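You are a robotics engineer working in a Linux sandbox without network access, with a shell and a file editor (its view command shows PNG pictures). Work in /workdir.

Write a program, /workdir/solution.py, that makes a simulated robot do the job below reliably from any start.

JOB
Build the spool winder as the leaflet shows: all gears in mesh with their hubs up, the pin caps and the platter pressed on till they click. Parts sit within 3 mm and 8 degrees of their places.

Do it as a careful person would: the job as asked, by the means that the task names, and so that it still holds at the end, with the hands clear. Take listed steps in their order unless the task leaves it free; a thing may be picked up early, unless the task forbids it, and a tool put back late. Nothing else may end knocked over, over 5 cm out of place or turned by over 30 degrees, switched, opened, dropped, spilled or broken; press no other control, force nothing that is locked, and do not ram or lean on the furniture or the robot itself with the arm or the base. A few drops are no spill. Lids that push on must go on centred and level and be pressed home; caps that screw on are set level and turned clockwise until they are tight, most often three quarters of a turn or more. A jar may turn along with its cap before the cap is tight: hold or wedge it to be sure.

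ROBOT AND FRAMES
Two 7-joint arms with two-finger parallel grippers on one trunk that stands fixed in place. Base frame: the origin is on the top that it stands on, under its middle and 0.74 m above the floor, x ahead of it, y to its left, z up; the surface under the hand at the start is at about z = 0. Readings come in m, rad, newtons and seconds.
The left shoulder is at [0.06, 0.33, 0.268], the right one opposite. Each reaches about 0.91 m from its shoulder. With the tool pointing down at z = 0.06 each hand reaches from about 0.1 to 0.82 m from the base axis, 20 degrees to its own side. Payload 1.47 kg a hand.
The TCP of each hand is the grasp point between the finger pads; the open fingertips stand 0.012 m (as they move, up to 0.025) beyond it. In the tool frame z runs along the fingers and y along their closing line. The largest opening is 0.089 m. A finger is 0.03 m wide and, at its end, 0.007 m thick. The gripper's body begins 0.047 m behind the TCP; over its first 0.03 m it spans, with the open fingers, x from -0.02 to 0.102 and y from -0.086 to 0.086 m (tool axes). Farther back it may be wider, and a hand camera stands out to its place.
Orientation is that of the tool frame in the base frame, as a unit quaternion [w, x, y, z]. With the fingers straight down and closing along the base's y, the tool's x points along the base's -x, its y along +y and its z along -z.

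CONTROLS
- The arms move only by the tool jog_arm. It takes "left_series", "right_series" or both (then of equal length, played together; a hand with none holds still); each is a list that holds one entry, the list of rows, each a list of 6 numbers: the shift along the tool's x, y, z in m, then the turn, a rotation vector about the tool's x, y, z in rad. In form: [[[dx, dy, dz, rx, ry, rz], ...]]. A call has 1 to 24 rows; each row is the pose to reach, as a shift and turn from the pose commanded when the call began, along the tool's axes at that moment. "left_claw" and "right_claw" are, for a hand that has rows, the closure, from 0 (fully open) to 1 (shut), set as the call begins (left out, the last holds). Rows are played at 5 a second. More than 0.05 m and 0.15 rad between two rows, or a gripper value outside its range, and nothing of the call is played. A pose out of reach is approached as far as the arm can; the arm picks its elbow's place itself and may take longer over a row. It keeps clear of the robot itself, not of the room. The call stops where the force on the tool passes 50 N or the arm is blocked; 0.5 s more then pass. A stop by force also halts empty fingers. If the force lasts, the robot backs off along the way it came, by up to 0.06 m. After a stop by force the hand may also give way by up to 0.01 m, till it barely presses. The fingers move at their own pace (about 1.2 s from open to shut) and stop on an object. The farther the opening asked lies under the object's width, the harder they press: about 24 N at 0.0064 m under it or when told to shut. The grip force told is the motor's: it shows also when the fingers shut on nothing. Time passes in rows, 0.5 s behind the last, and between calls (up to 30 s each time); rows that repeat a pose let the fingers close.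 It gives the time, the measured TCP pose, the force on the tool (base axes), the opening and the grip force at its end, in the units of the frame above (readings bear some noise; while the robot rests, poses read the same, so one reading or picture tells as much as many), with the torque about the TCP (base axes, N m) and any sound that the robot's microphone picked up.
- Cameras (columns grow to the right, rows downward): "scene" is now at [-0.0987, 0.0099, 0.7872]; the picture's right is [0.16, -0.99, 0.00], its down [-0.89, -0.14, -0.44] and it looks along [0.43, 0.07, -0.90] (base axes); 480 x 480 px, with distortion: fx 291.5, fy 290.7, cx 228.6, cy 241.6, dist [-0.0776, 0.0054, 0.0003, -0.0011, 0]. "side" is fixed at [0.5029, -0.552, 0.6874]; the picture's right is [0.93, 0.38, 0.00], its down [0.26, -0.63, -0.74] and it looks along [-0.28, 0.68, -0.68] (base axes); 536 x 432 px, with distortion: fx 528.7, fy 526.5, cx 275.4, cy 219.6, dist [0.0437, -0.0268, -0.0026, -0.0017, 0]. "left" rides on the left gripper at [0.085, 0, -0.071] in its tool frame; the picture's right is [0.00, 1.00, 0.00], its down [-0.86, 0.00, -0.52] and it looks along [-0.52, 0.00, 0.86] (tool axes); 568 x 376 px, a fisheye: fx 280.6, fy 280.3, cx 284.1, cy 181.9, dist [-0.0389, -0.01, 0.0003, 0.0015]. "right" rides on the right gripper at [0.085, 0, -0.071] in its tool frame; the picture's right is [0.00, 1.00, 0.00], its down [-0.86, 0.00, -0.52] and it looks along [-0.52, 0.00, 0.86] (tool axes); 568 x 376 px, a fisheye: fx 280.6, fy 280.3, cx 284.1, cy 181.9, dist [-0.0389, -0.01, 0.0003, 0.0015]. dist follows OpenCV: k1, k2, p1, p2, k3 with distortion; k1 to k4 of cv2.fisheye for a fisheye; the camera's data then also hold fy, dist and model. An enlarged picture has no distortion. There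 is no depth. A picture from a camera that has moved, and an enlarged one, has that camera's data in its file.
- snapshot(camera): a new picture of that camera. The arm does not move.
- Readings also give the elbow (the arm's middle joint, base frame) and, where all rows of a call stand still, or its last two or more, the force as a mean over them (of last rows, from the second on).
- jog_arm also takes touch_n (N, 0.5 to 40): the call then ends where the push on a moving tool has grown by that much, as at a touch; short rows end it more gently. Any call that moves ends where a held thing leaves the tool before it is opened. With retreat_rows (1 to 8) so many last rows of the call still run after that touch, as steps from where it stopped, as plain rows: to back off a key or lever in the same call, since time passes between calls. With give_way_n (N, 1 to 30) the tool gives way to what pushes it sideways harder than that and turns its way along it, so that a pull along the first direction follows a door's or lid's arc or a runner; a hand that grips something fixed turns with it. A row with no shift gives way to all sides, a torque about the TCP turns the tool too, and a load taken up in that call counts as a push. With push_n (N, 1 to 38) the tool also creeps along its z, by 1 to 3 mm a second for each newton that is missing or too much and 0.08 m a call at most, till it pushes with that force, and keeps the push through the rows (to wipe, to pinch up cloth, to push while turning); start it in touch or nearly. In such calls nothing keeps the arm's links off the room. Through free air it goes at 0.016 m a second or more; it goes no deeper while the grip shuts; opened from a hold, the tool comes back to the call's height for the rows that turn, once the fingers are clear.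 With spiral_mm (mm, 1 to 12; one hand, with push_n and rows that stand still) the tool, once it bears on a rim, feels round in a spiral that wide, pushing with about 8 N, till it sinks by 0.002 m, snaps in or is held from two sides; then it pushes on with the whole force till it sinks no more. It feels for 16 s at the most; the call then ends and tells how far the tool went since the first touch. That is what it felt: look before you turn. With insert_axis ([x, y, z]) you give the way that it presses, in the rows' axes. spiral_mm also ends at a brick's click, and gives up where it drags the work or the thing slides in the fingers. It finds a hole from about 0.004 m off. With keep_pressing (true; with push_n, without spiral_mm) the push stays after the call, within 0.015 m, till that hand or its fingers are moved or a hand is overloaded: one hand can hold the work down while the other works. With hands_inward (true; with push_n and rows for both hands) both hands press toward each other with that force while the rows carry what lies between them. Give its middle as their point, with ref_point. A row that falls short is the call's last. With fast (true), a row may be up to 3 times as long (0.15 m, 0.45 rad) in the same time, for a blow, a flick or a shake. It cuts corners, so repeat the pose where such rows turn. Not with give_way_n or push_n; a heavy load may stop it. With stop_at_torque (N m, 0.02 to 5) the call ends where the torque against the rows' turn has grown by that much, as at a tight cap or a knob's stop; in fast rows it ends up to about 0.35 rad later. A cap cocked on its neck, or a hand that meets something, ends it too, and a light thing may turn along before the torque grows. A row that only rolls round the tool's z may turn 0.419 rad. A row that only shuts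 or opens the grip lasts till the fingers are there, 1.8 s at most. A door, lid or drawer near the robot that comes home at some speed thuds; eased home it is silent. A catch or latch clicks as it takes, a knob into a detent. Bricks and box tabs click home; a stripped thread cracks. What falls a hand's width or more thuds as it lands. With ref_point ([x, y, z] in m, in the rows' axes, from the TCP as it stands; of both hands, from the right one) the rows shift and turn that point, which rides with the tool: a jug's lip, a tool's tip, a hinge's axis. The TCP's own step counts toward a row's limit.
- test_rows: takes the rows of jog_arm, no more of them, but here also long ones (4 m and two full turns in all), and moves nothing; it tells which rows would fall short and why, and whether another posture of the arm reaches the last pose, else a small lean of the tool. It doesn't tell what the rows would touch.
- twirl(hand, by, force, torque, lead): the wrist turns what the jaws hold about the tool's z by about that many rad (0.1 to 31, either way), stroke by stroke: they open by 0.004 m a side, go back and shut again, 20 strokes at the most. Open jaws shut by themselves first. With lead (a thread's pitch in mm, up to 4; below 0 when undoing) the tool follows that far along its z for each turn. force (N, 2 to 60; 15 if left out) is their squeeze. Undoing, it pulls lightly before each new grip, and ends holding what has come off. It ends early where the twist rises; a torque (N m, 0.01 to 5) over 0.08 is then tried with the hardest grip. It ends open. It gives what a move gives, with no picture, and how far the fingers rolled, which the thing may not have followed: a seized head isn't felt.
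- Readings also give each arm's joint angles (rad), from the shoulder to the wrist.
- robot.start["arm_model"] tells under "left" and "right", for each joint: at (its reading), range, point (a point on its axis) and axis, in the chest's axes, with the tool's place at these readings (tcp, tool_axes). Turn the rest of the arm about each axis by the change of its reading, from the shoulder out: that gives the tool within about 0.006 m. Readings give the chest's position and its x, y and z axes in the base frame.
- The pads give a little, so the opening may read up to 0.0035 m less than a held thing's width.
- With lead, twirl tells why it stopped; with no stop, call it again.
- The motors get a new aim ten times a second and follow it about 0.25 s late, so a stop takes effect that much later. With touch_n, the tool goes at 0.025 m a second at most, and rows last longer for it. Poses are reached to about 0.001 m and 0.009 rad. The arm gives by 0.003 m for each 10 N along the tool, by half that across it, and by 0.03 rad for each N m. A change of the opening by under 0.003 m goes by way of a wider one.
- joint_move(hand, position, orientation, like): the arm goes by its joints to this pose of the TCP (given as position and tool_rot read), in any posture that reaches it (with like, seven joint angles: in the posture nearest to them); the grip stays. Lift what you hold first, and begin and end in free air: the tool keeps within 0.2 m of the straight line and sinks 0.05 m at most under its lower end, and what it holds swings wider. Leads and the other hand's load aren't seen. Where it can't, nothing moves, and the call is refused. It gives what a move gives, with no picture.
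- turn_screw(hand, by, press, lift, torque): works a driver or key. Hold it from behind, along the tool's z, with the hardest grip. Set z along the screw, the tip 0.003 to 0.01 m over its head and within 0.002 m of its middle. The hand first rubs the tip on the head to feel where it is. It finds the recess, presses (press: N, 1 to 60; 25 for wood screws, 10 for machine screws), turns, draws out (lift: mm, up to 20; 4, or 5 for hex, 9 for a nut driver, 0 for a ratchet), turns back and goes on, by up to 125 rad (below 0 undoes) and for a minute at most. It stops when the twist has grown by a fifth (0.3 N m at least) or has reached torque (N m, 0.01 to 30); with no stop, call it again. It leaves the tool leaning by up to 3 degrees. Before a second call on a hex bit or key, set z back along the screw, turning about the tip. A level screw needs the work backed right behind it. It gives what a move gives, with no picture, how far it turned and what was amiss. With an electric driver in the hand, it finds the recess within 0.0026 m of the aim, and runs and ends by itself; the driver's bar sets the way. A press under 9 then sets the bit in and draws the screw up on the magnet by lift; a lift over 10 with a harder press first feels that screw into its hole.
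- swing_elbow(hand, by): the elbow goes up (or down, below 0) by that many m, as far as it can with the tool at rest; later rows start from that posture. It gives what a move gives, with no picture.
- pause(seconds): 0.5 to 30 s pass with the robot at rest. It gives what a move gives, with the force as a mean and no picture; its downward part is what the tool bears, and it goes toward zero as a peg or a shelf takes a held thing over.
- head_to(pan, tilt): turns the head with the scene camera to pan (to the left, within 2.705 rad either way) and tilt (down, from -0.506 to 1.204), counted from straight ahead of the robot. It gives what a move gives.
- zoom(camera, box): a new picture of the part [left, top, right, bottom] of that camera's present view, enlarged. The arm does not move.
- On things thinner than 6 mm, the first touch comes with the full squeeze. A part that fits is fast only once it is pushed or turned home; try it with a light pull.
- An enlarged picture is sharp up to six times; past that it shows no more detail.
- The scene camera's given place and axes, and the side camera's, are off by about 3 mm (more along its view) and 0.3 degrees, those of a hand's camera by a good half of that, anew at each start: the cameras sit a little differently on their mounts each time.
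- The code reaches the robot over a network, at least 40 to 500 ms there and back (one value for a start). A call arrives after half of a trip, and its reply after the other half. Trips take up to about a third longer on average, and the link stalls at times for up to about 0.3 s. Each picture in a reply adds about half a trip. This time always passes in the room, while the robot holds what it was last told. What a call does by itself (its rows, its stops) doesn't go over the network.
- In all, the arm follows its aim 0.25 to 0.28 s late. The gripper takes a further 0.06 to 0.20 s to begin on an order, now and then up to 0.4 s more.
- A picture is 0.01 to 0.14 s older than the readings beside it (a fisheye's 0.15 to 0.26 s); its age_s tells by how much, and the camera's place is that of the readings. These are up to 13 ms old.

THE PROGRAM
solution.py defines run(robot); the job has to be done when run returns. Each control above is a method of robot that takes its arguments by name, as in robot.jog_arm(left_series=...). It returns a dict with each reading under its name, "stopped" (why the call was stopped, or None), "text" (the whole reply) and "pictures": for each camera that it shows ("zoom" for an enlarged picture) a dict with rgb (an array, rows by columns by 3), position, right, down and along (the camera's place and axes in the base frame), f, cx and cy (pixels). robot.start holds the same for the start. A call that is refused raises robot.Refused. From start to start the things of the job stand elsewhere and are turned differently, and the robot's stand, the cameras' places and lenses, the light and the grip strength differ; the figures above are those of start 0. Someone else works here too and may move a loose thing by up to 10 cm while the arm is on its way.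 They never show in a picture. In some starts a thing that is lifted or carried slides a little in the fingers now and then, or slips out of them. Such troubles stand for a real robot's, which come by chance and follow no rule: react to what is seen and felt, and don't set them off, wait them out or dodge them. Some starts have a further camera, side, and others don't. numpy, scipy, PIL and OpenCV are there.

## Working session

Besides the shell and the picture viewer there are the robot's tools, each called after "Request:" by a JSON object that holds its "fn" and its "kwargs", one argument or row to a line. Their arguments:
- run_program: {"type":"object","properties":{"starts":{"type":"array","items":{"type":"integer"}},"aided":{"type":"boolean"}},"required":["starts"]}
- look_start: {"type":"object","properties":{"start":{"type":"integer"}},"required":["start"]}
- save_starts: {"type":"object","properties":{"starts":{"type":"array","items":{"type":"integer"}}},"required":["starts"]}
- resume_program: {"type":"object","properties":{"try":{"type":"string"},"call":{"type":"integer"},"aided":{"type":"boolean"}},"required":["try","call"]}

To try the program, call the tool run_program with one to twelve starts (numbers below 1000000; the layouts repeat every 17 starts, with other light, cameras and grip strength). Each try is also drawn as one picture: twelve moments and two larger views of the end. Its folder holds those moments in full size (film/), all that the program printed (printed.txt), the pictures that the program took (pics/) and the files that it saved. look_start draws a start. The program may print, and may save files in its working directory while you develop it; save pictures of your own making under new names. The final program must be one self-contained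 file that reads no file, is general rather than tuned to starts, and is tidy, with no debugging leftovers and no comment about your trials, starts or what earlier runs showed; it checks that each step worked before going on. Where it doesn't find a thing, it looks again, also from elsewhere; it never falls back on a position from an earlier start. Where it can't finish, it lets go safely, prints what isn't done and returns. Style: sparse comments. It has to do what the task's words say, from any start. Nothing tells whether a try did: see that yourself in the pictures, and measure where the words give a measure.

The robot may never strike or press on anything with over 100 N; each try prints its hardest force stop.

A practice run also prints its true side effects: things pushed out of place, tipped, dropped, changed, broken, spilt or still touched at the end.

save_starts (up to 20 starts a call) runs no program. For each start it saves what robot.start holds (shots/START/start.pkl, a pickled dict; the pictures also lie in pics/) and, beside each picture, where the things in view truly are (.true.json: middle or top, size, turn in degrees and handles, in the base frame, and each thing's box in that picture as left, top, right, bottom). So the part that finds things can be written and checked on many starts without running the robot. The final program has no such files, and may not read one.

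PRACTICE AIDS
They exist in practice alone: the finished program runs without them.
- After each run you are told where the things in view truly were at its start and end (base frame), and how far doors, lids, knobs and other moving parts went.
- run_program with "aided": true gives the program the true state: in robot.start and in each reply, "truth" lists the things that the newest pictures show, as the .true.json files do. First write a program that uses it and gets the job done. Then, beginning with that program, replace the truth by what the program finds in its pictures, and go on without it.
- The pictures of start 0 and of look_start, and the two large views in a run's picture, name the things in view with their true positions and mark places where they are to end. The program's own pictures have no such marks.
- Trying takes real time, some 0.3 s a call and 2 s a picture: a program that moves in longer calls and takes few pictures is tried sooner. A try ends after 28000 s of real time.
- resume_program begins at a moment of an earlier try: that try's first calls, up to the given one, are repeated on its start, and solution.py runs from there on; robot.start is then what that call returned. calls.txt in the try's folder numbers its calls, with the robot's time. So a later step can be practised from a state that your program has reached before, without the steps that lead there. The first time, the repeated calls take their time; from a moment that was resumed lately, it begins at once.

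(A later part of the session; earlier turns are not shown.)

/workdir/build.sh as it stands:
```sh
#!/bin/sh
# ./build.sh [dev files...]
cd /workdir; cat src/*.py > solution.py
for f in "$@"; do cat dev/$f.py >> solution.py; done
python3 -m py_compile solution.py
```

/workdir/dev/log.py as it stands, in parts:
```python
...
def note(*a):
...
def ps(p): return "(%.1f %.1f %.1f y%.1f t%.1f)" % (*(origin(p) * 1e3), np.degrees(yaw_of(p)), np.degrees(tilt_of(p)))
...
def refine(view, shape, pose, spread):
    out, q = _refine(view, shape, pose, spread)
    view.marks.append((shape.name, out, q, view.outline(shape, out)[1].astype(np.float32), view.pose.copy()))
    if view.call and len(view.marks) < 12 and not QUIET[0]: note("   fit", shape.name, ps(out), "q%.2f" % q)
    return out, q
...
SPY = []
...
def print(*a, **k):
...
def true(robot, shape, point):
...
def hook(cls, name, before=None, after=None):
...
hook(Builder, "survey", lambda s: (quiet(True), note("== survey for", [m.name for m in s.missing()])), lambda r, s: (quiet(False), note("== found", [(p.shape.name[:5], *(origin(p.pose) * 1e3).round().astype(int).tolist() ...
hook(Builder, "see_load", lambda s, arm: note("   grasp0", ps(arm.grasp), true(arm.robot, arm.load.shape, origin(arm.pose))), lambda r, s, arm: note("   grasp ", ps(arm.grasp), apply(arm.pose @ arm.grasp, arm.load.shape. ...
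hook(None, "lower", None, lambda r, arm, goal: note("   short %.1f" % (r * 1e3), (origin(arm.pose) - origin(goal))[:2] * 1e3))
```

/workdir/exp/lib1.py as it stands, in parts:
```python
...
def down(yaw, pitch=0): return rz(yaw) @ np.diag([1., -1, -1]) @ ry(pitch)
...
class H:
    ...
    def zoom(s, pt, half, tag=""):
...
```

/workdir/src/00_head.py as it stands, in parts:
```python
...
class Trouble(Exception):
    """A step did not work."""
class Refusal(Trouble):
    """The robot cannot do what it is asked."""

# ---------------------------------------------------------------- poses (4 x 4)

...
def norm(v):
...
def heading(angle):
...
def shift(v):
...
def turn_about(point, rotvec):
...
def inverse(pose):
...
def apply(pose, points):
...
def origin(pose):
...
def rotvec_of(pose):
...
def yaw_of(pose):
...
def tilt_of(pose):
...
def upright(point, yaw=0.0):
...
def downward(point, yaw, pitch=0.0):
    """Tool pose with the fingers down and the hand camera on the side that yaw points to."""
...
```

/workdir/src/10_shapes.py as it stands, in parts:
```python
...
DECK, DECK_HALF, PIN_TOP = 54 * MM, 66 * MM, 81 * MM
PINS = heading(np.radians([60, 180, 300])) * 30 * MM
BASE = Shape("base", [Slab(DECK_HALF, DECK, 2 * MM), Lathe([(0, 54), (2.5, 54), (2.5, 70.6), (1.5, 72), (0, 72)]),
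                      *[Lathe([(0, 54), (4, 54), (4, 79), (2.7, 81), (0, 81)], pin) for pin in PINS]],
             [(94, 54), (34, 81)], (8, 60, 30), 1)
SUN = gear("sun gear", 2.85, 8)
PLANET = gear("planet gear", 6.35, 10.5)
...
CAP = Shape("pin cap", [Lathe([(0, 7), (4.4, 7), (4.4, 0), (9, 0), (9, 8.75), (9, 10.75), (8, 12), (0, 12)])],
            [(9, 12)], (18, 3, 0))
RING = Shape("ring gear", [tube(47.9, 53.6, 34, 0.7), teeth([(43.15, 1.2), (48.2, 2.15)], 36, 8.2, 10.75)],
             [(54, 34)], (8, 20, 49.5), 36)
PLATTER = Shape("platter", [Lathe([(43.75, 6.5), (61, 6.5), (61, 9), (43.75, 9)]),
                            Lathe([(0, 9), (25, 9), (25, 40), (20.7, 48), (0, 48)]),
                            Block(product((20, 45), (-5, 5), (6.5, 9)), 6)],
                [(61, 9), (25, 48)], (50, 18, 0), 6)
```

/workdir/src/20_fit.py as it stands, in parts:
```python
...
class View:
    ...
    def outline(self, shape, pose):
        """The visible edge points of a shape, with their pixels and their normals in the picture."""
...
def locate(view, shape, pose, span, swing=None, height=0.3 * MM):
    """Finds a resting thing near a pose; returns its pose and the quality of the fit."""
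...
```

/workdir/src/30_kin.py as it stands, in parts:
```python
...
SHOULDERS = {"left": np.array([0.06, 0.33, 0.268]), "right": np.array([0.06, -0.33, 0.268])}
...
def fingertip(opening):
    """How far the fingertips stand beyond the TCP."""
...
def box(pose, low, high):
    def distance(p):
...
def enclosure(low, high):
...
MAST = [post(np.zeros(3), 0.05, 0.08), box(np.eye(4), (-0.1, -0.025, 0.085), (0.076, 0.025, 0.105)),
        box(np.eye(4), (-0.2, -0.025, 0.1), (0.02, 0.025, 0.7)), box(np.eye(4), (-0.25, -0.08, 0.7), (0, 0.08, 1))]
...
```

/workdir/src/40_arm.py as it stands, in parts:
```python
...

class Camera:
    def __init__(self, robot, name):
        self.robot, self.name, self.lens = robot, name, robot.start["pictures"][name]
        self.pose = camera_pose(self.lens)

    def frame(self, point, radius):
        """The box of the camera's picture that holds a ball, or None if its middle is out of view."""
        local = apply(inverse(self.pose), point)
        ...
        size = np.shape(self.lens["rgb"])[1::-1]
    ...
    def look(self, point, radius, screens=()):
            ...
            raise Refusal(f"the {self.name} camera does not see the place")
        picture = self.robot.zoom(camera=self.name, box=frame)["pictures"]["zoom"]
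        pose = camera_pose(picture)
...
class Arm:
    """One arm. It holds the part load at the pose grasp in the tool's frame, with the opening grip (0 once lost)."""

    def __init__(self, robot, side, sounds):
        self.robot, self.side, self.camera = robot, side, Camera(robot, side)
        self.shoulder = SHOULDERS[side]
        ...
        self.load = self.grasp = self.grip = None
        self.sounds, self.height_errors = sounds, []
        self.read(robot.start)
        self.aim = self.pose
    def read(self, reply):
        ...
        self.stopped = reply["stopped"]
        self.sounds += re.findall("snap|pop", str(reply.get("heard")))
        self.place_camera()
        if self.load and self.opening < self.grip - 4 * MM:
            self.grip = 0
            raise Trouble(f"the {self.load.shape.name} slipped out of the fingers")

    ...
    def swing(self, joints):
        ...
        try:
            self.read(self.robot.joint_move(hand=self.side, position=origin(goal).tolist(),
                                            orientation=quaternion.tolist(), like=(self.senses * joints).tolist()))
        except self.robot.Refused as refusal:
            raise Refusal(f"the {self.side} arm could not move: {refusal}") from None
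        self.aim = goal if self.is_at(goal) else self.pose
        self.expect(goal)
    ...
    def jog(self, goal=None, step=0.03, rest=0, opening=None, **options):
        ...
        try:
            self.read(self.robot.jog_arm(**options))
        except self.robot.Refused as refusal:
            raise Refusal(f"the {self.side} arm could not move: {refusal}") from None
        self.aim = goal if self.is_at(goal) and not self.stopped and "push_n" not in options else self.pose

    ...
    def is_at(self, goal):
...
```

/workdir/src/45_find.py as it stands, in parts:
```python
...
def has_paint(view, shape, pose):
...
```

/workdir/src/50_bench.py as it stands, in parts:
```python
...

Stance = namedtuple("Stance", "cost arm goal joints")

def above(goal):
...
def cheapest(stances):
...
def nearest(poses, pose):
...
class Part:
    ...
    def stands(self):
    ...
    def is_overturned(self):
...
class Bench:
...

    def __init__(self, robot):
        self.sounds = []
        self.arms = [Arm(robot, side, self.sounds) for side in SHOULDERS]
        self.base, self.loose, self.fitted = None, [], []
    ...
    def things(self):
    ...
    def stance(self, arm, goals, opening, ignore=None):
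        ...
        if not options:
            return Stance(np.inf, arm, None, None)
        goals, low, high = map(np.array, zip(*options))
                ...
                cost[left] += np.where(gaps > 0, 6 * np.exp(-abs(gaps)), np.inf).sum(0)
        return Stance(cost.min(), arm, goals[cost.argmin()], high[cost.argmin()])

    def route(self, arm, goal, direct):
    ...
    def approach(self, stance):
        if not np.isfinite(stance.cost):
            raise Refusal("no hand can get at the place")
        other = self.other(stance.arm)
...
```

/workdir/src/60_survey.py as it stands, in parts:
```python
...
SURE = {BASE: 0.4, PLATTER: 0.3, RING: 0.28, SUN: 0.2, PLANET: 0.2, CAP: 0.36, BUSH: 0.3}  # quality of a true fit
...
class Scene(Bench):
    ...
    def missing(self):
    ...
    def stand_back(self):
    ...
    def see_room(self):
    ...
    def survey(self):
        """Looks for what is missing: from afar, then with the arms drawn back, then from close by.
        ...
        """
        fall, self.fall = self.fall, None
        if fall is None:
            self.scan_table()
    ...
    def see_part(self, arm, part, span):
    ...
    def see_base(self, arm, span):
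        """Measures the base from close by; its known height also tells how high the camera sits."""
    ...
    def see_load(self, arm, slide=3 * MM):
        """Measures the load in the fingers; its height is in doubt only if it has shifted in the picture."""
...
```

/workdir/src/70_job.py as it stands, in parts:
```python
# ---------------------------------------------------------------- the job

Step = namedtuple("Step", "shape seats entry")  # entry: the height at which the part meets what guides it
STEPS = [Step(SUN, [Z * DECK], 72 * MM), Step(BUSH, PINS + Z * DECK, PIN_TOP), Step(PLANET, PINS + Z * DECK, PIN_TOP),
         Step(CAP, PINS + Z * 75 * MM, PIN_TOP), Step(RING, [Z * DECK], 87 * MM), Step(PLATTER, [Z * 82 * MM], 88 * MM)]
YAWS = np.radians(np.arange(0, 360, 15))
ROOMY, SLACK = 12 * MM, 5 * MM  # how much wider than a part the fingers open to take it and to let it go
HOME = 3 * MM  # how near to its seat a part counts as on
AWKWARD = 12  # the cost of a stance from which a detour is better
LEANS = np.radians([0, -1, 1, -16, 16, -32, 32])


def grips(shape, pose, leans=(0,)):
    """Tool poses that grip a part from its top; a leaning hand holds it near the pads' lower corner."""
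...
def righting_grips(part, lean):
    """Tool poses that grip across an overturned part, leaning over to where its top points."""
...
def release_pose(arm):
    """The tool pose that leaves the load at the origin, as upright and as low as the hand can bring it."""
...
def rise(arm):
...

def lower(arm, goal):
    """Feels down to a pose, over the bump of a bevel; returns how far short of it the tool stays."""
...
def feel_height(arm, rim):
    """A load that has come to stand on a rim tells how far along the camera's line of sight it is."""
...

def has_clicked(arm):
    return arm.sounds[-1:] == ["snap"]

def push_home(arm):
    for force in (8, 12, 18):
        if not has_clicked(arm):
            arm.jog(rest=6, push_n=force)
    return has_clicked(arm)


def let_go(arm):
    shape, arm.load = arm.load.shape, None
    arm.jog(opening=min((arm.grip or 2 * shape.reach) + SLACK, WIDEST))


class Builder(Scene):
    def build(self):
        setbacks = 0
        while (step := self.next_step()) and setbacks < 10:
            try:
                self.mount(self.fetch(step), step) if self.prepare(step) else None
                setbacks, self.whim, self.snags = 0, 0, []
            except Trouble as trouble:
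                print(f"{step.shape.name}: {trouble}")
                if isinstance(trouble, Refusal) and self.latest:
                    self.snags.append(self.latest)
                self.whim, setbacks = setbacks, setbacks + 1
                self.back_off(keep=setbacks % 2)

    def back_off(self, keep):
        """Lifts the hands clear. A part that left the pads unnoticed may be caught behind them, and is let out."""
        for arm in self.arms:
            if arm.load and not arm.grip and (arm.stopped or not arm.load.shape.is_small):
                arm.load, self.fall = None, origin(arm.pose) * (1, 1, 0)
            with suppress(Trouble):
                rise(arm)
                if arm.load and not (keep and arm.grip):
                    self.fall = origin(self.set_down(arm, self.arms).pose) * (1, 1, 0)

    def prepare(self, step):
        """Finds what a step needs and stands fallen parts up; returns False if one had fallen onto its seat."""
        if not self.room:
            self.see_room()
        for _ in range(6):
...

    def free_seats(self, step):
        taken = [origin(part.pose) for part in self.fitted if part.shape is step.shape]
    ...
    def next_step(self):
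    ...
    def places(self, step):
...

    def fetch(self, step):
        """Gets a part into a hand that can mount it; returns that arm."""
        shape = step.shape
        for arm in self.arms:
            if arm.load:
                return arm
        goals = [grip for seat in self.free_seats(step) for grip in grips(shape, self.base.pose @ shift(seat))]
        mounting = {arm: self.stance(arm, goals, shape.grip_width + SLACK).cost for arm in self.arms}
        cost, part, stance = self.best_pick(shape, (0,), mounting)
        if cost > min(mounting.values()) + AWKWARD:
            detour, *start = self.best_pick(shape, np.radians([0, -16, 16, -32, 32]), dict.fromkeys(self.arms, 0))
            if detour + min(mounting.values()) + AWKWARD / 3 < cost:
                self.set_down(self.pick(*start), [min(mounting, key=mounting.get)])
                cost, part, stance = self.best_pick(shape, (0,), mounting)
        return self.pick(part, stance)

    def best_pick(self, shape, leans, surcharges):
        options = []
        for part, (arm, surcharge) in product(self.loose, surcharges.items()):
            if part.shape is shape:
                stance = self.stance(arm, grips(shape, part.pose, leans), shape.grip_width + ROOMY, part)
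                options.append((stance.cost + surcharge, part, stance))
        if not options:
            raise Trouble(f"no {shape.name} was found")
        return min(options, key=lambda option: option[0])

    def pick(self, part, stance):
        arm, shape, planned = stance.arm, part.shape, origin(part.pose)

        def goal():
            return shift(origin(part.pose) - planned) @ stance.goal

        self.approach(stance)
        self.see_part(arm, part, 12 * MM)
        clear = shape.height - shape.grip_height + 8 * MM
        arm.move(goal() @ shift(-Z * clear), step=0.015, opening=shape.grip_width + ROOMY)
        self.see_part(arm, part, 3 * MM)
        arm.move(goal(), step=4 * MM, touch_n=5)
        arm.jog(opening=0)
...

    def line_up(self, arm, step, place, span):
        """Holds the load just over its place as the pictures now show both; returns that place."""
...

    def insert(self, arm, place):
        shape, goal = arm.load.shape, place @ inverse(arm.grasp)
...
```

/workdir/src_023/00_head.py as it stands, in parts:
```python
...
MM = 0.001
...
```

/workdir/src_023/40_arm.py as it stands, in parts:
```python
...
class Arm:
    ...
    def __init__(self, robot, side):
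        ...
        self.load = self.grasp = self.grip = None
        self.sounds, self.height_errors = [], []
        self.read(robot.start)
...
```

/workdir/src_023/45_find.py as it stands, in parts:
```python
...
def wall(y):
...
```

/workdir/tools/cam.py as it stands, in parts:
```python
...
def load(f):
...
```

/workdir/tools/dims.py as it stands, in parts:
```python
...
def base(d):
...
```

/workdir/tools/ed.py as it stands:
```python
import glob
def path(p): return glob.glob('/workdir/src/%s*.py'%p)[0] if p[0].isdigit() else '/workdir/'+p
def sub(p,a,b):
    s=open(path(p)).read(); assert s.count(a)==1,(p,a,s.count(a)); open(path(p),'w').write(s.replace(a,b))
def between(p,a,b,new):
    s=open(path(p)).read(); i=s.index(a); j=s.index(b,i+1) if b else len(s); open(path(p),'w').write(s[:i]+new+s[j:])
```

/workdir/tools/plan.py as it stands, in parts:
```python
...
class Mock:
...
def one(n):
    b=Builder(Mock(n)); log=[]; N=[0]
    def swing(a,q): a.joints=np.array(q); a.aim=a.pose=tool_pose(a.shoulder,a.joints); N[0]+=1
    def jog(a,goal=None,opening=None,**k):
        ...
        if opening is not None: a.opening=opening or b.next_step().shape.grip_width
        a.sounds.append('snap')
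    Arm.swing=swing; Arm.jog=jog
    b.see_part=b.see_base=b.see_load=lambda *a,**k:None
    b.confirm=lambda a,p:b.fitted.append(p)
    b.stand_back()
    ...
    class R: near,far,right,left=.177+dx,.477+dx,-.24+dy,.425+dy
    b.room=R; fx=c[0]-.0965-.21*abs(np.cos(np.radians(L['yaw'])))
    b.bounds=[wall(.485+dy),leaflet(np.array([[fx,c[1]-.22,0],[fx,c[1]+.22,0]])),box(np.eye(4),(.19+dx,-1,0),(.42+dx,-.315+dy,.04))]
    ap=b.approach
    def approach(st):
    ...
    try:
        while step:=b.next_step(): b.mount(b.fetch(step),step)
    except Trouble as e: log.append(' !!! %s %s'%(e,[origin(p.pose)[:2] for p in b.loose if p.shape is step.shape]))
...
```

```bash
cd /workdir/tools && python3 - <<'E'
from ed import *
sub('00','''# ---------------------------------------------------------------- poses''','''class Blocked(Refusal):
    """No hand has room at a place."""


# ---------------------------------------------------------------- poses''')
sub('40','''class Camera:
''','''class Link:
    """The robot's controls; clicked tells whether the last part heard has snapped on."""

    def __init__(self, robot):
        self.robot, self.start, self.clicked = robot, robot.start, False

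    def call(self, control, **arguments):
        try:
            reply = getattr(self.robot, control)(**arguments)
        except self.robot.Refused as refusal:
            raise Refusal(f"{control} was refused: {refusal}") from None
        for sound in re.findall("snap|pop", str(reply.get("heard"))):
            self.clicked = sound == "snap"
        return reply


class Camera:
''')
sub('40','''    def __init__(self, robot, name):
        self.robot, self.name, self.lens = robot, name, robot.start''','''    def __init__(self, link, name):
        self.link, self.name, self.lens = link, name, link.start''')
sub('40','self.robot.zoom(camera','self.link.call("zoom", camera')
sub('40','''    def __init__(self, robot, side, sounds):
        self.robot, self.side, self.camera = robot, side, Camera(robot, side)''','''    def __init__(self, link, side):
        self.link, self.side, self.camera = link, side, Camera(link, side)''')
sub('40','self.sounds, self.height_errors = sounds, []','self.height_errors = []')
sub('40','self.read(robot.start)','self.read(link.start)')
sub('40','''        self.sounds += re.findall("snap|pop", str(reply.get("heard")))
''','')
between('40','''        try:
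            self.read(self.robot.joint_move''','        self.aim = goal if self.is_at(goal) else','''        self.read(self.link.call("joint_move", hand=self.side, position=origin(goal).tolist(),
                                 orientation=quaternion.tolist(), like=(self.senses * joints).tolist()))
''')
between('40','''        try:
            self.read(self.robot.jog_arm''','        self.aim = goal if self.is_at(goal) and','''        self.read(self.link.call("jog_arm", **options))
''')
sub('40','''            self.grip = 0
''','''            self.grip, self.aim = 0, self.pose
''')
sub('50','''    def __init__(self, robot):
        self.sounds = []
        self.arms = [Arm(robot, side, self.sounds) for side in SHOULDERS]''','''    def __init__(self, link):
        self.link, self.arms = link, [Arm(link, side) for side in SHOULDERS]''')
sub('50','"cost arm goal joints"','"cost arm goal joints opening"')
sub('50','Stance(np.inf, arm, None, None)','Stance(np.inf, arm, None, None, opening)')
sub('50','''high[cost.argmin()])
''','''high[cost.argmin()], opening)

    def easiest(self, goals, opening, ignore=None):
        return cheapest(self.stance(arm, goals, opening, ignore) for arm in self.arms)
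''')
sub('50','raise Refusal("no hand','raise Blocked("no hand')
sub('60','''    def __init__(self, robot):
        super().__init__(robot)
        self.cameras = [Camera(robot, name) for name in ("scene", "side") if name in robot.start["pictures"]]''','''    def __init__(self, link):
        super().__init__(link)
        self.cameras = [Camera(link, name) for name in ("scene", "side") if name in link.start["pictures"]]''')
sub('60','''        fall, self.fall = self.fall, None
''','''        fall, self.fall = None if self.fall is None else origin(self.fall) * (1, 1, 0), None
''')
sub('10','(8, 60, 30), 1)','(18, 76, 0), 1)')
s=open(path('70')).read()
head=s[:s.index('def has_clicked')]
i=head.index('YAWS = ');steps=head[head.index('Step = '):i]
head='# ---------------------------------------------------------------- handling\n\n'+head[i:]
head=head.replace('HOME = 3 * MM  # how near to its seat a part counts as on\n','')
i,j=head.index('def lower('),len(head);feel=head[i:j];head=head[:i]
open('/workdir/src/65_handle.py','w').write(head+'''def let_go(arm, width):
    arm.load = None
    arm.jog(opening=width + SLACK)


class Handler(Scene):
    """Takes things up and puts them down."""

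    def any_grip(self, part):
        """A stance to take up a part that is only to be set down again."""
        if part.is_overturned():
            choices = [righting_grips(part, lean) for lean in (0.8, 0.6, 0.3, 0, -0.3)]
        else:
            choices = [grips(part.shape, part.pose, LEANS)]
        stances = []
        for rank, (room, goals) in enumerate(product((ROOMY, SLACK), choices)):
            stance = self.easiest(goals, part.width() + room, part)
            stances.append(stance._replace(cost=stance.cost + 6 * rank))
        return cheapest(stances)

    def pick(self, part, stance):
        arm, shape, planned = stance.arm, part.shape, part.middle()

        def goal():
            return shift(part.middle() - planned) @ stance.goal

        self.approach(stance)
        self.see_part(arm, part, 12 * MM)
        clear = shape.reach if part.is_overturned() else shape.height - shape.grip_height
        arm.move(goal() @ shift(-Z * (clear + 8 * MM)), step=0.015, opening=stance.opening)
        self.see_part(arm, part, 3 * MM if part.stands() else 6 * MM)
        arm.move(goal(), step=4 * MM, touch_n=5)
        arm.jog(opening=0)
        if abs(arm.opening - part.width()) > 4 * MM:
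            arm.jog(opening=stance.opening)
            raise Trouble(f"the fingers missed the {shape.name}")
        self.loose.remove(part)
        self.link.clicked = False
        arm.load, arm.grasp, arm.grip = part, inverse(arm.pose) @ part.pose, arm.opening
        if part.stands():
            self.see_load(arm, slide=0)
        else:
            arm.move(shift(Z * 0.02) @ arm.aim, step=4 * MM)
        arm.move(above(arm.aim), step=0.02)
        return arm

    def set_down(self, arm, takers):
        """Leaves the load on a free spot of the mat where one of some arms can take it up again."""
        shape, room, tool = arm.load.shape, self.room, release_pose(arm)
        width = arm.grip or 2 * shape.reach
        grid = np.array(list(product(np.arange(room.near + 0.03, room.far - 0.04, 0.03),
                                     np.arange(room.right + 0.06, room.left - 0.06, 0.03), [0])))
        space = np.min([thing.distance(grid + Z * 5 * MM) for thing in self.things()], 0) - shape.radius
        options = []
        for point in grid[np.argsort(self.random.random(len(grid)) * 0.02 - np.minimum(space, 0.05))[:16]]:
            stance = self.stance(arm, [upright(point, yaw) @ tool for yaw in YAWS[::2]], width + SLACK)
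            if np.isfinite(stance.cost):
                part = Part(shape, stance.goal @ arm.grasp)
                goals = righting_grips(part, 0.8) if part.is_overturned() else grips(shape, shift(point))[::3]
                again = cheapest(self.stance(taker, goals, part.width() + ROOMY) for taker in takers)
                stance = stance._replace(cost=stance.cost + min(again.cost, 50))
            options.append(stance)
        stance = cheapest(options)
        self.approach(stance)
        arm.move(shift(Z * 0.015) @ stance.goal, step=0.015)
        arm.jog(shift(-Z * 0.03) @ arm.aim, step=1.5 * MM, touch_n=3)
        if not arm.stopped:
            raise Trouble("no support was felt")
        part = Part(shape, stance.goal @ arm.grasp)
        let_go(arm, width)
        rise(arm)
        return part

    def drag_base(self):
        """Slides the base by a pin to where there is more room; what lies under it passes between its side walls."""
        def space(move):
            return min(self.base.distance(part.middle() - move) - part.shape.radius for part in self.loose)

        under = [part for part in self.loose if self.base.distance(part.middle()) < 0]
        fixed = [*self.bounds, MAST[0], *map(column, SHOULDERS.values())]
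        best = (-np.inf, 0 * X)
        for way in heading(yaw_of(self.base.pose) + YAWS[::12 if under else 2]):
            for move in np.outer(np.arange(0.02, 0.2, 0.01), way):
                middle = self.base.middle() + move
                room = min(obstacle(middle) for obstacle in fixed) - BASE.radius
                ahead = [self.base.distance(part.middle() - move) - part.shape.radius
                         for part in self.loose if part not in under and part.middle()[2] < DECK]
                if min([room, middle[0] - 0.1, *ahead]) < 5 * MM:
                    break
                best = max(best, (min(space(move), 0.05) + min(room, 0.15) / 3 - norm(move) / 10, move), key=lambda b: b[0])
        goals = [goal for pin in PINS for goal in grips(BASE, self.base.pose @ shift(pin))]
        stance = self.easiest(goals, BASE.grip_width + ROOMY, self.base)
        arm, planned, move = stance.arm, self.base.pose, shift(best[1])
        if not np.isfinite(best[0] + stance.cost) or self.stance(arm, [move @ stance.goal], 0.02, self.base).cost > 50:
            raise Trouble("the base cannot be moved")
        self.approach(stance)
        self.see_base(arm, 10 * MM)
        arm.move(self.base.pose @ inverse(planned) @ stance.goal, step=5 * MM, opening=stance.opening, touch_n=5)
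        arm.jog(opening=0)
        arm.jog(move @ arm.aim, step=5 * MM, touch_n=15)
        self.base_known = False
        let_go(arm, BASE.grip_width)
        rise(arm)


''')
open(path('70'),'w').write('# ---------------------------------------------------------------- the job\n\n'+steps+'''HOME = 3 * MM  # how near to its seat a part counts as on


'''+feel+'''def push_home(arm):
    for force in (8, 12, 18):
        if not arm.link.clicked:
            arm.jog(rest=6, push_n=force)
    return arm.link.clicked


def insert(arm, place):
    """Lowers the load onto its seat, twisting a gear whose teeth meet others; tells whether it got there."""
    shape, goal = arm.load.shape, place @ inverse(arm.grasp)
    short = lower(arm, goal)
    for twist in np.array([0.25, -0.25, 0.5]) * shape.pitch if shape in (PLANET, RING) else ():
        if HOME < short < 13 * MM:
            turned = turn_about(origin(place), Z * twist) @ goal
            arm.move(shift(Z * (short + 4 * MM)) @ goal, step=2 * MM)
            arm.move(shift(Z * (short + 4 * MM)) @ turned)
            short = lower(arm, turned)
    if shape is CAP:
        return arm.link.clicked or short < HOME and push_home(arm)
    return short < HOME or shape is PLATTER and arm.link.clicked


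def press(arm, part):
    """Presses the middle of a part's top with the fingertips."""
    opening = part.shape.radius / 5
    top = downward(apply(part.pose, Z * (part.shape.height + fingertip(opening))), yaw_of(arm.aim))
    arm.move(shift(Z * 0.012) @ top, step=8 * MM)
    arm.jog(opening=opening)
    lower(arm, top)
    push_home(arm)
    arm.move(shift(Z * 0.02) @ top, step=4 * MM)


class Builder(Handler):
    def build(self):
        setbacks = 0
        while (step := self.next_step()) and setbacks < 10:
            try:
                self.advance(step)
                setbacks, self.whim, self.snags = 0, 0, []
            except Trouble as trouble:
                print(f"{step.shape.name}: {trouble}")
                if type(trouble) is Refusal and self.latest:
                    self.snags.append(self.latest)
                self.whim, setbacks = setbacks, setbacks + 1
                self.back_off(keep=setbacks % 2)
                if type(trouble) is Blocked and setbacks % 2 == 0 and not self.holder():
                    with suppress(Trouble):
                        self.drag_base()

    def advance(self, step):
        """Fits one more part, after finding what it needs and standing up what has fallen."""
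        if not self.room:
            self.see_room()
        for _ in range(6):
            if {BASE, step.shape} & set(self.missing()):
                self.survey()
            if not self.base_known:
                raise Trouble("the base was not found")
            fallen = next((part for part in self.loose if not part.stands()), None)
            if self.holder() or not fallen:
                return self.mount(self.holder() or self.fetch(step), step)
            place = nearest(self.places(step), fallen.pose)
            miss = inverse(place) @ fallen.pose
            if fallen.shape is step.shape and norm(origin(miss)) < 6 * MM and norm(rotvec_of(miss)) < 0.14:
                stance = self.easiest(grips(step.shape, place), fallen.width() + SLACK, fallen)
                self.approach(stance)
                self.see_part(stance.arm, fallen, 6 * MM)
                self.loose.remove(fallen)
                return self.finish(stance.arm, fallen, inverse(self.base.pose) @ place)
            self.fall = self.set_down(self.pick(fallen, self.any_grip(fallen)), self.arms).pose
        raise Trouble("a fallen part would not stand up")

    def back_off(self, keep):
        """Lifts the hands clear. A part that left the pads unfelt may be caught behind them: it is let out on the mat."""
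        for arm in self.arms:
            with suppress(Trouble):
                if arm.load and not arm.grip and (arm.stopped or arm.pose[2, 3] < 0.13 or not arm.load.shape.is_small):
                    self.fall = arm.pose
                    let_go(arm, arm.load.shape.grip_width)
                rise(arm)
                if arm.load and not (keep and arm.grip and tilt_of(arm.grasp) > 3):
                    self.fall = self.set_down(arm, self.arms).pose

    def holder(self):
        return next((arm for arm in self.arms if arm.load), None)

'''+s[s.index('    def free_seats'):s.index('    def fetch')]+'''    def fetch(self, step):
        """Gets a part into a hand that can mount it, by way of a better spot if need be; returns that arm."""
        shape = step.shape
        goals = [grip for seat in self.free_seats(step) for grip in grips(shape, self.base.pose @ shift(seat))]
        mounting = {arm: self.stance(arm, goals, shape.grip_width + SLACK).cost for arm in self.arms}
        mounter = min(mounting, key=mounting.get)
        cost, part, stance = self.best_pick(shape, mounting)
        if cost > mounting[mounter] + AWKWARD:
            detour = self.any_grip(part)
            if detour.cost + mounting[mounter] + AWKWARD / 2 < cost:
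                self.loose.append(self.set_down(self.pick(part, detour), [mounter]))
                cost, part, stance = self.best_pick(shape, mounting)
        return self.pick(part, stance._replace(cost=cost))

    def best_pick(self, shape, surcharges):
        options = []
        for part, (arm, surcharge) in product(self.loose, surcharges.items()):
            if part.shape is shape:
                stance = self.stance(arm, grips(shape, part.pose), shape.grip_width + ROOMY, part)
                options.append((stance.cost + surcharge, part, stance))
        if not options:
            raise Trouble(f"no {shape.name} was found")
        return min(options, key=lambda option: option[0])

    def mount(self, arm, step):
        stance = self.stance(arm, [place @ inverse(arm.grasp) for place in self.places(step)], arm.grip + SLACK)
        self.approach(stance)
        place = self.line_up(arm, step, stance.goal @ arm.grasp, 10 * MM)
        for _ in range(3):
            place = self.line_up(arm, step, place, 3 * MM)
            if insert(arm, place):
                let_go(arm, arm.grip)
                return self.finish(arm, Part(step.shape, place), inverse(self.base.pose) @ place)
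            feel_height(arm, step.entry)
            arm.move(shift(Z * (step.entry + 6 * MM - (arm.pose @ arm.grasp)[2, 3])) @ arm.aim, step=4 * MM)
        raise Trouble(f"the {step.shape.name} did not go on")

'''+s[s.index('    def line_up'):s.index('    def insert')]+'''    def finish(self, arm, part, seat):
        """Counts a part as fitted if it has clicked where it must, and else if it shows on its seat."""
        shape, snaps = part.shape, part.shape in (CAP, PLATTER)
        if snaps and not self.link.clicked:
            press(arm, part)
        rise(arm)
        if snaps and not self.link.clicked:
            self.loose.append(part)
            self.pick(part, self.any_grip(part))
            raise Trouble(f"the {shape.name} did not click")
        self.fitted.append(Part(shape, seat))
        view = self.see_base(arm, 4 * MM)
        pose, quality = locate(view, shape, self.base.pose @ seat, shape.radius / 20, shape.pitch / 4, HOME)
        if not snaps and (quality < 0.5 * SURE[shape] or abs(pose[2, 3] - seat[2, 3]) > HOME):
            self.fall = self.base.pose @ self.fitted.pop().pose
            raise Trouble(f"the {shape.name} is not home")
        if shape is RING:
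            self.fitted[-1].pose = inverse(self.base.pose) @ locate(view, shape, self.base.pose @ seat, 2 * MM)[0]


def run(robot):
    builder = Builder(Link(robot))
    try:
        builder.build()
    except Exception as error:
        print(f"stopped by {error!r}")
    builder.back_off(keep=False)
    with suppress(Trouble):
        builder.stand_back()
    for step in STEPS:
        if left := len(builder.free_seats(step)):
            print(f"not done: {left} x {step.shape.name}")
''')
sub('dev/log.py','''hook(Builder, "see_load", lambda s, arm: note("   grasp0", ps(arm.grasp), true(arm.robot, arm.load.shape, origin(arm.pose))), lambda''','''hook(Builder, "see_load", None, lambda''')
sub('dev/log.py','true(arm.robot,','true(SPY[0],')
open('/workdir/dev/log.py','a').write('''_fallen = locate_fallen
def locate_fallen(view, shape, middle):
    pose, q = _fallen(view, shape, middle)
    view.marks.append((shape.name, pose, q, view.outline(shape, pose)[1].astype(np.float32), view.pose.copy()))
    note("   fallen", shape.name, apply(pose, shape.middle) * 1e3, "t%.0f q%.2f" % (np.degrees(tilt_of(pose)), q), has_paint(view, shape, pose), true(SPY[0], shape, middle))
    return pose, q
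_build = Builder.build
def build(s):
    try: _build(s)
    except Exception: traceback.print_exc(); raise
Builder.build = build
''')
sub('dev/log.py','''    view.marks.append((shape.name, out, q''','''    if not hasattr(view, "marks"): return out, q
    view.marks.append((shape.name, out, q''')
sub('tools/plan.py','b=Builder(Mock(n))','b=Builder(Link(Mock(n)))')
sub('tools/plan.py',"a.sounds.append('snap')","b.link.clicked=a.stopped=True")
sub('tools/plan.py',"b.confirm=lambda a,p:b.fitted.append(p)","b.finish=lambda a,p,seat:(rise(a),b.fitted.append(Part(p.shape,seat)))")
sub('tools/plan.py',"b.bounds=[wall(.485+dy),","b.bounds=[enclosure((-.45,-.8,-1),(R.far+.19,.485+dy,2)),box(np.eye(4), (R.far, -2, 0), (2, R.right - 0.15, 0.33)),box(np.eye(4), (R.near, -2, 0), (2, R.right - 0.2, 0.1)),")
sub('tools/plan.py',"b.mount(b.fetch(step),step)","b.advance(step)")
E
cd ..; ./build.sh log; cd tools;  OMP_NUM_THREADS=1 python3 plan.py 2>&1 | cut -c1-300
```

```text
0 11s sun:L4>L4 bush:R9(4)>R6 bush:R14>R6 bush:L3/16>L3/16 bush:R7>R7 plan:R5>R6 plan:R5>R4 plan:L6>L7 cap:R7>R4 cap:R8>R4 cap:R11>R4 ring:R4>R2 plat:L5(4)>L2
1 8s sun:L4>L3 bush:L7>L6 bush:L17q-2.7(7)>L6(7) bush:L17q-2.7(7)>L7(7) plan:L5>L4 plan:L6>L6 plan:L13q2.6(7)>L7(7) cap:L7>L4 cap:L7>L4 cap:L16q-2.7(7)>L5(7) ring:L9q-2.6(7)>L2(9) plat:L2>L1
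2 9s sun:R5>R3 bush:R7>R6 bush:R8>R7 bush:R14/32>R4/32 bush:R8>R8 plan:R5>R4 plan:R5>R7 plan:R9>R6 cap:R7>R4 cap:R7>R4 cap:R9>R5 ring:R8q-0.9>R2(4) plat:L4>L3
3 8s sun:R10(4)>R8 bush:L8>L6 bush:L9>L7 bush:R10>R9 plan:L5>L5 plan:L7>L8 plan:R9>R9 cap:L7>L4 cap:L9>L5 cap:R9>R6 ring:L6(4)>L2 plat:L4>L3
4 11s sun:L5>L6 bush:R7>R6 bush:R7>R6 bush:R9>R6 plan:R5>R6 plan:R5>R6 plan:R6>R7 cap:R7>R4 cap:R8>R4 cap:R10q-0.6>R4 ring:L4/32>L3/32 ring:R2>R2 plat:L4>L3
5 13s sun:L3>L5 bush:L6>L6 bush:L7>L6 bush:L11>L6 plan:L5>L6 plan:L12q-2.7(7)>L5(7) plan:L13q2.6(7)>L5(7) cap:L8>L4 cap:R5/16(5)>R7/16 cap:L7>L4 cap:R5/16(5)>R7/16 cap:L7>L4 ring:L9q-2.7(8)>L2(7) plat:L1>L1
6 10s sun:R4>R3 bush:L7>L6 bush:R7>R6 bush:R4/32>R4/32 bush:L7>L7 plan:L5>L6 plan:R5>R6 plan:R8>R7 cap:L7>L4 cap:L7>L4 cap:R8>R5 ring:L10>L2 plat:L2>L1
7 10s sun:R7>R6 bush:R7>R6 bush:R8>R7 bush:R11>R8 plan:R5>R6 plan:R7>R5 plan:R5/32>R4/32 plan:R7>R7 cap:R7>R4 cap:R8>R5 cap:R13>R6 ring:R7q-0.9>R2(4) plat:L10>L8q2.6(8)
8 9s sun:R3/16(4)>R3/16 sun:L11>L12q-2.7(7) bush:L14(7)>L13q-2.7(7) bush:L14(7)>L13q-2.7(7) bush:L19(7)>L18q-2.6(7) plan:L12(7)>L13q-2.7(7) plan:L12(7)>L13q-2.7(7) plan:L19(7)>L16q-2.6(7) cap:L14(7)>L11q-2.7(7) cap:L14(7)>L11q-2.7(7) cap:L24(8)>L15q-2.7(8) ring:L9(7)>L9q-2.6(7) plat:L9(7)>L9q-2.7(7)
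9 7s sun:L7>L3 bush:L7>L6 bush:R7>R6 bush:R7>R6 plan:R5>R4 plan:L5>L6 plan:R10(5)>R5 cap:L7>L4 cap:R7>R4 cap:R8>R4 ring:R9q-1.1(4)>R2 plat:L3>L2
10 11s sun:R11(7)>R3 bush:R7>R6 bush:R7>R6 bush:R15>R6 plan:R5>R4 plan:R5>R6 plan:L7>L8 cap:R7>R4 cap:R7>R4 cap:R8>R4 ring:R5/32>R3/32 ring:R2>R2 plat:L6>L3
11 7s sun:R11(5)>R3 bush:R7>R6 bush:R8>R6 bush:R14>R7 plan:R5>R6 plan:L6>L7 plan:R6>R5 cap:R7>R4 cap:R8>R4 cap:R8>R5 ring:L8>L2 plat:L2>L2
12 10s sun:R4>R3 bush:R6>R6 bush:R8>R6 bush:R8>R7 plan:R5>R4 plan:R6>R4 plan:R13q-2.6(7)>R5(7) cap:R7>R4 cap:R7>R4 cap:R14q2.6(7)>R5(7) ring:R4>R1 plat:R3/16>R2/16 plat:R1>R1
13 9s sun:L8>L10 bush:R8>R7 bush:L9>L8 bush:R10>R9q-0.6 plan:R7>R8 plan:L7>L8 plan:R4/32>R4/32 plan:R8>R8q-0.6 cap:R8>R5 cap:L9>L6 cap:L14>L11q-2.6(7) ring:L9q-2.6>L2(7) plat:L4>L4
14 10s sun:R4/32>R4/32 sun:L4>L3 bush:L7>L6 bush:L7>L6 bush:L7>L7 plan:L5>L4 plan:R5>R6 plan:R6>R7 cap:R7>R4 cap:L7>L4 cap:L7>L5 ring:R4(4)>R2 plat:L2>L1
15 7s sun:R5>R4 bush:R7>R6 bush:R8>R7 bush:R9>R8 plan:R5>R6 plan:R6>R6 plan:R7>R7 cap:R7>R4 cap:R8>R5 cap:R10>R6 ring:R8q-1.0>R2(4) plat:L9>L8q2.6(7)
16 11s sun:R4>R5 bush:R7>R6 bush:R7>R6 bush:L11>L10 plan:R5(4)>R4 plan:R5>R6 plan:R10>R7 cap:R7>R4 cap:R7>R4 cap:R11>R5 ring:L5/32>L3/32 ring:R2>R1 plat:L8>L4
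```

```bash
cd /workdir && wc -l src/*.py && cat build.sh
```

```text
  100 src/00_head.py
  186 src/10_shapes.py
  169 src/20_fit.py
  151 src/30_kin.py
  118 src/40_arm.py
  111 src/45_find.py
  155 src/50_bench.py
  173 src/60_survey.py
  147 src/65_handle.py
  209 src/70_job.py
 1519 total
#!/bin/sh
# ./build.sh [dev files...]
cd /workdir; cat src/*.py > solution.py
for f in "$@"; do cat dev/$f.py >> solution.py; done
python3 -m py_compile solution.py
```

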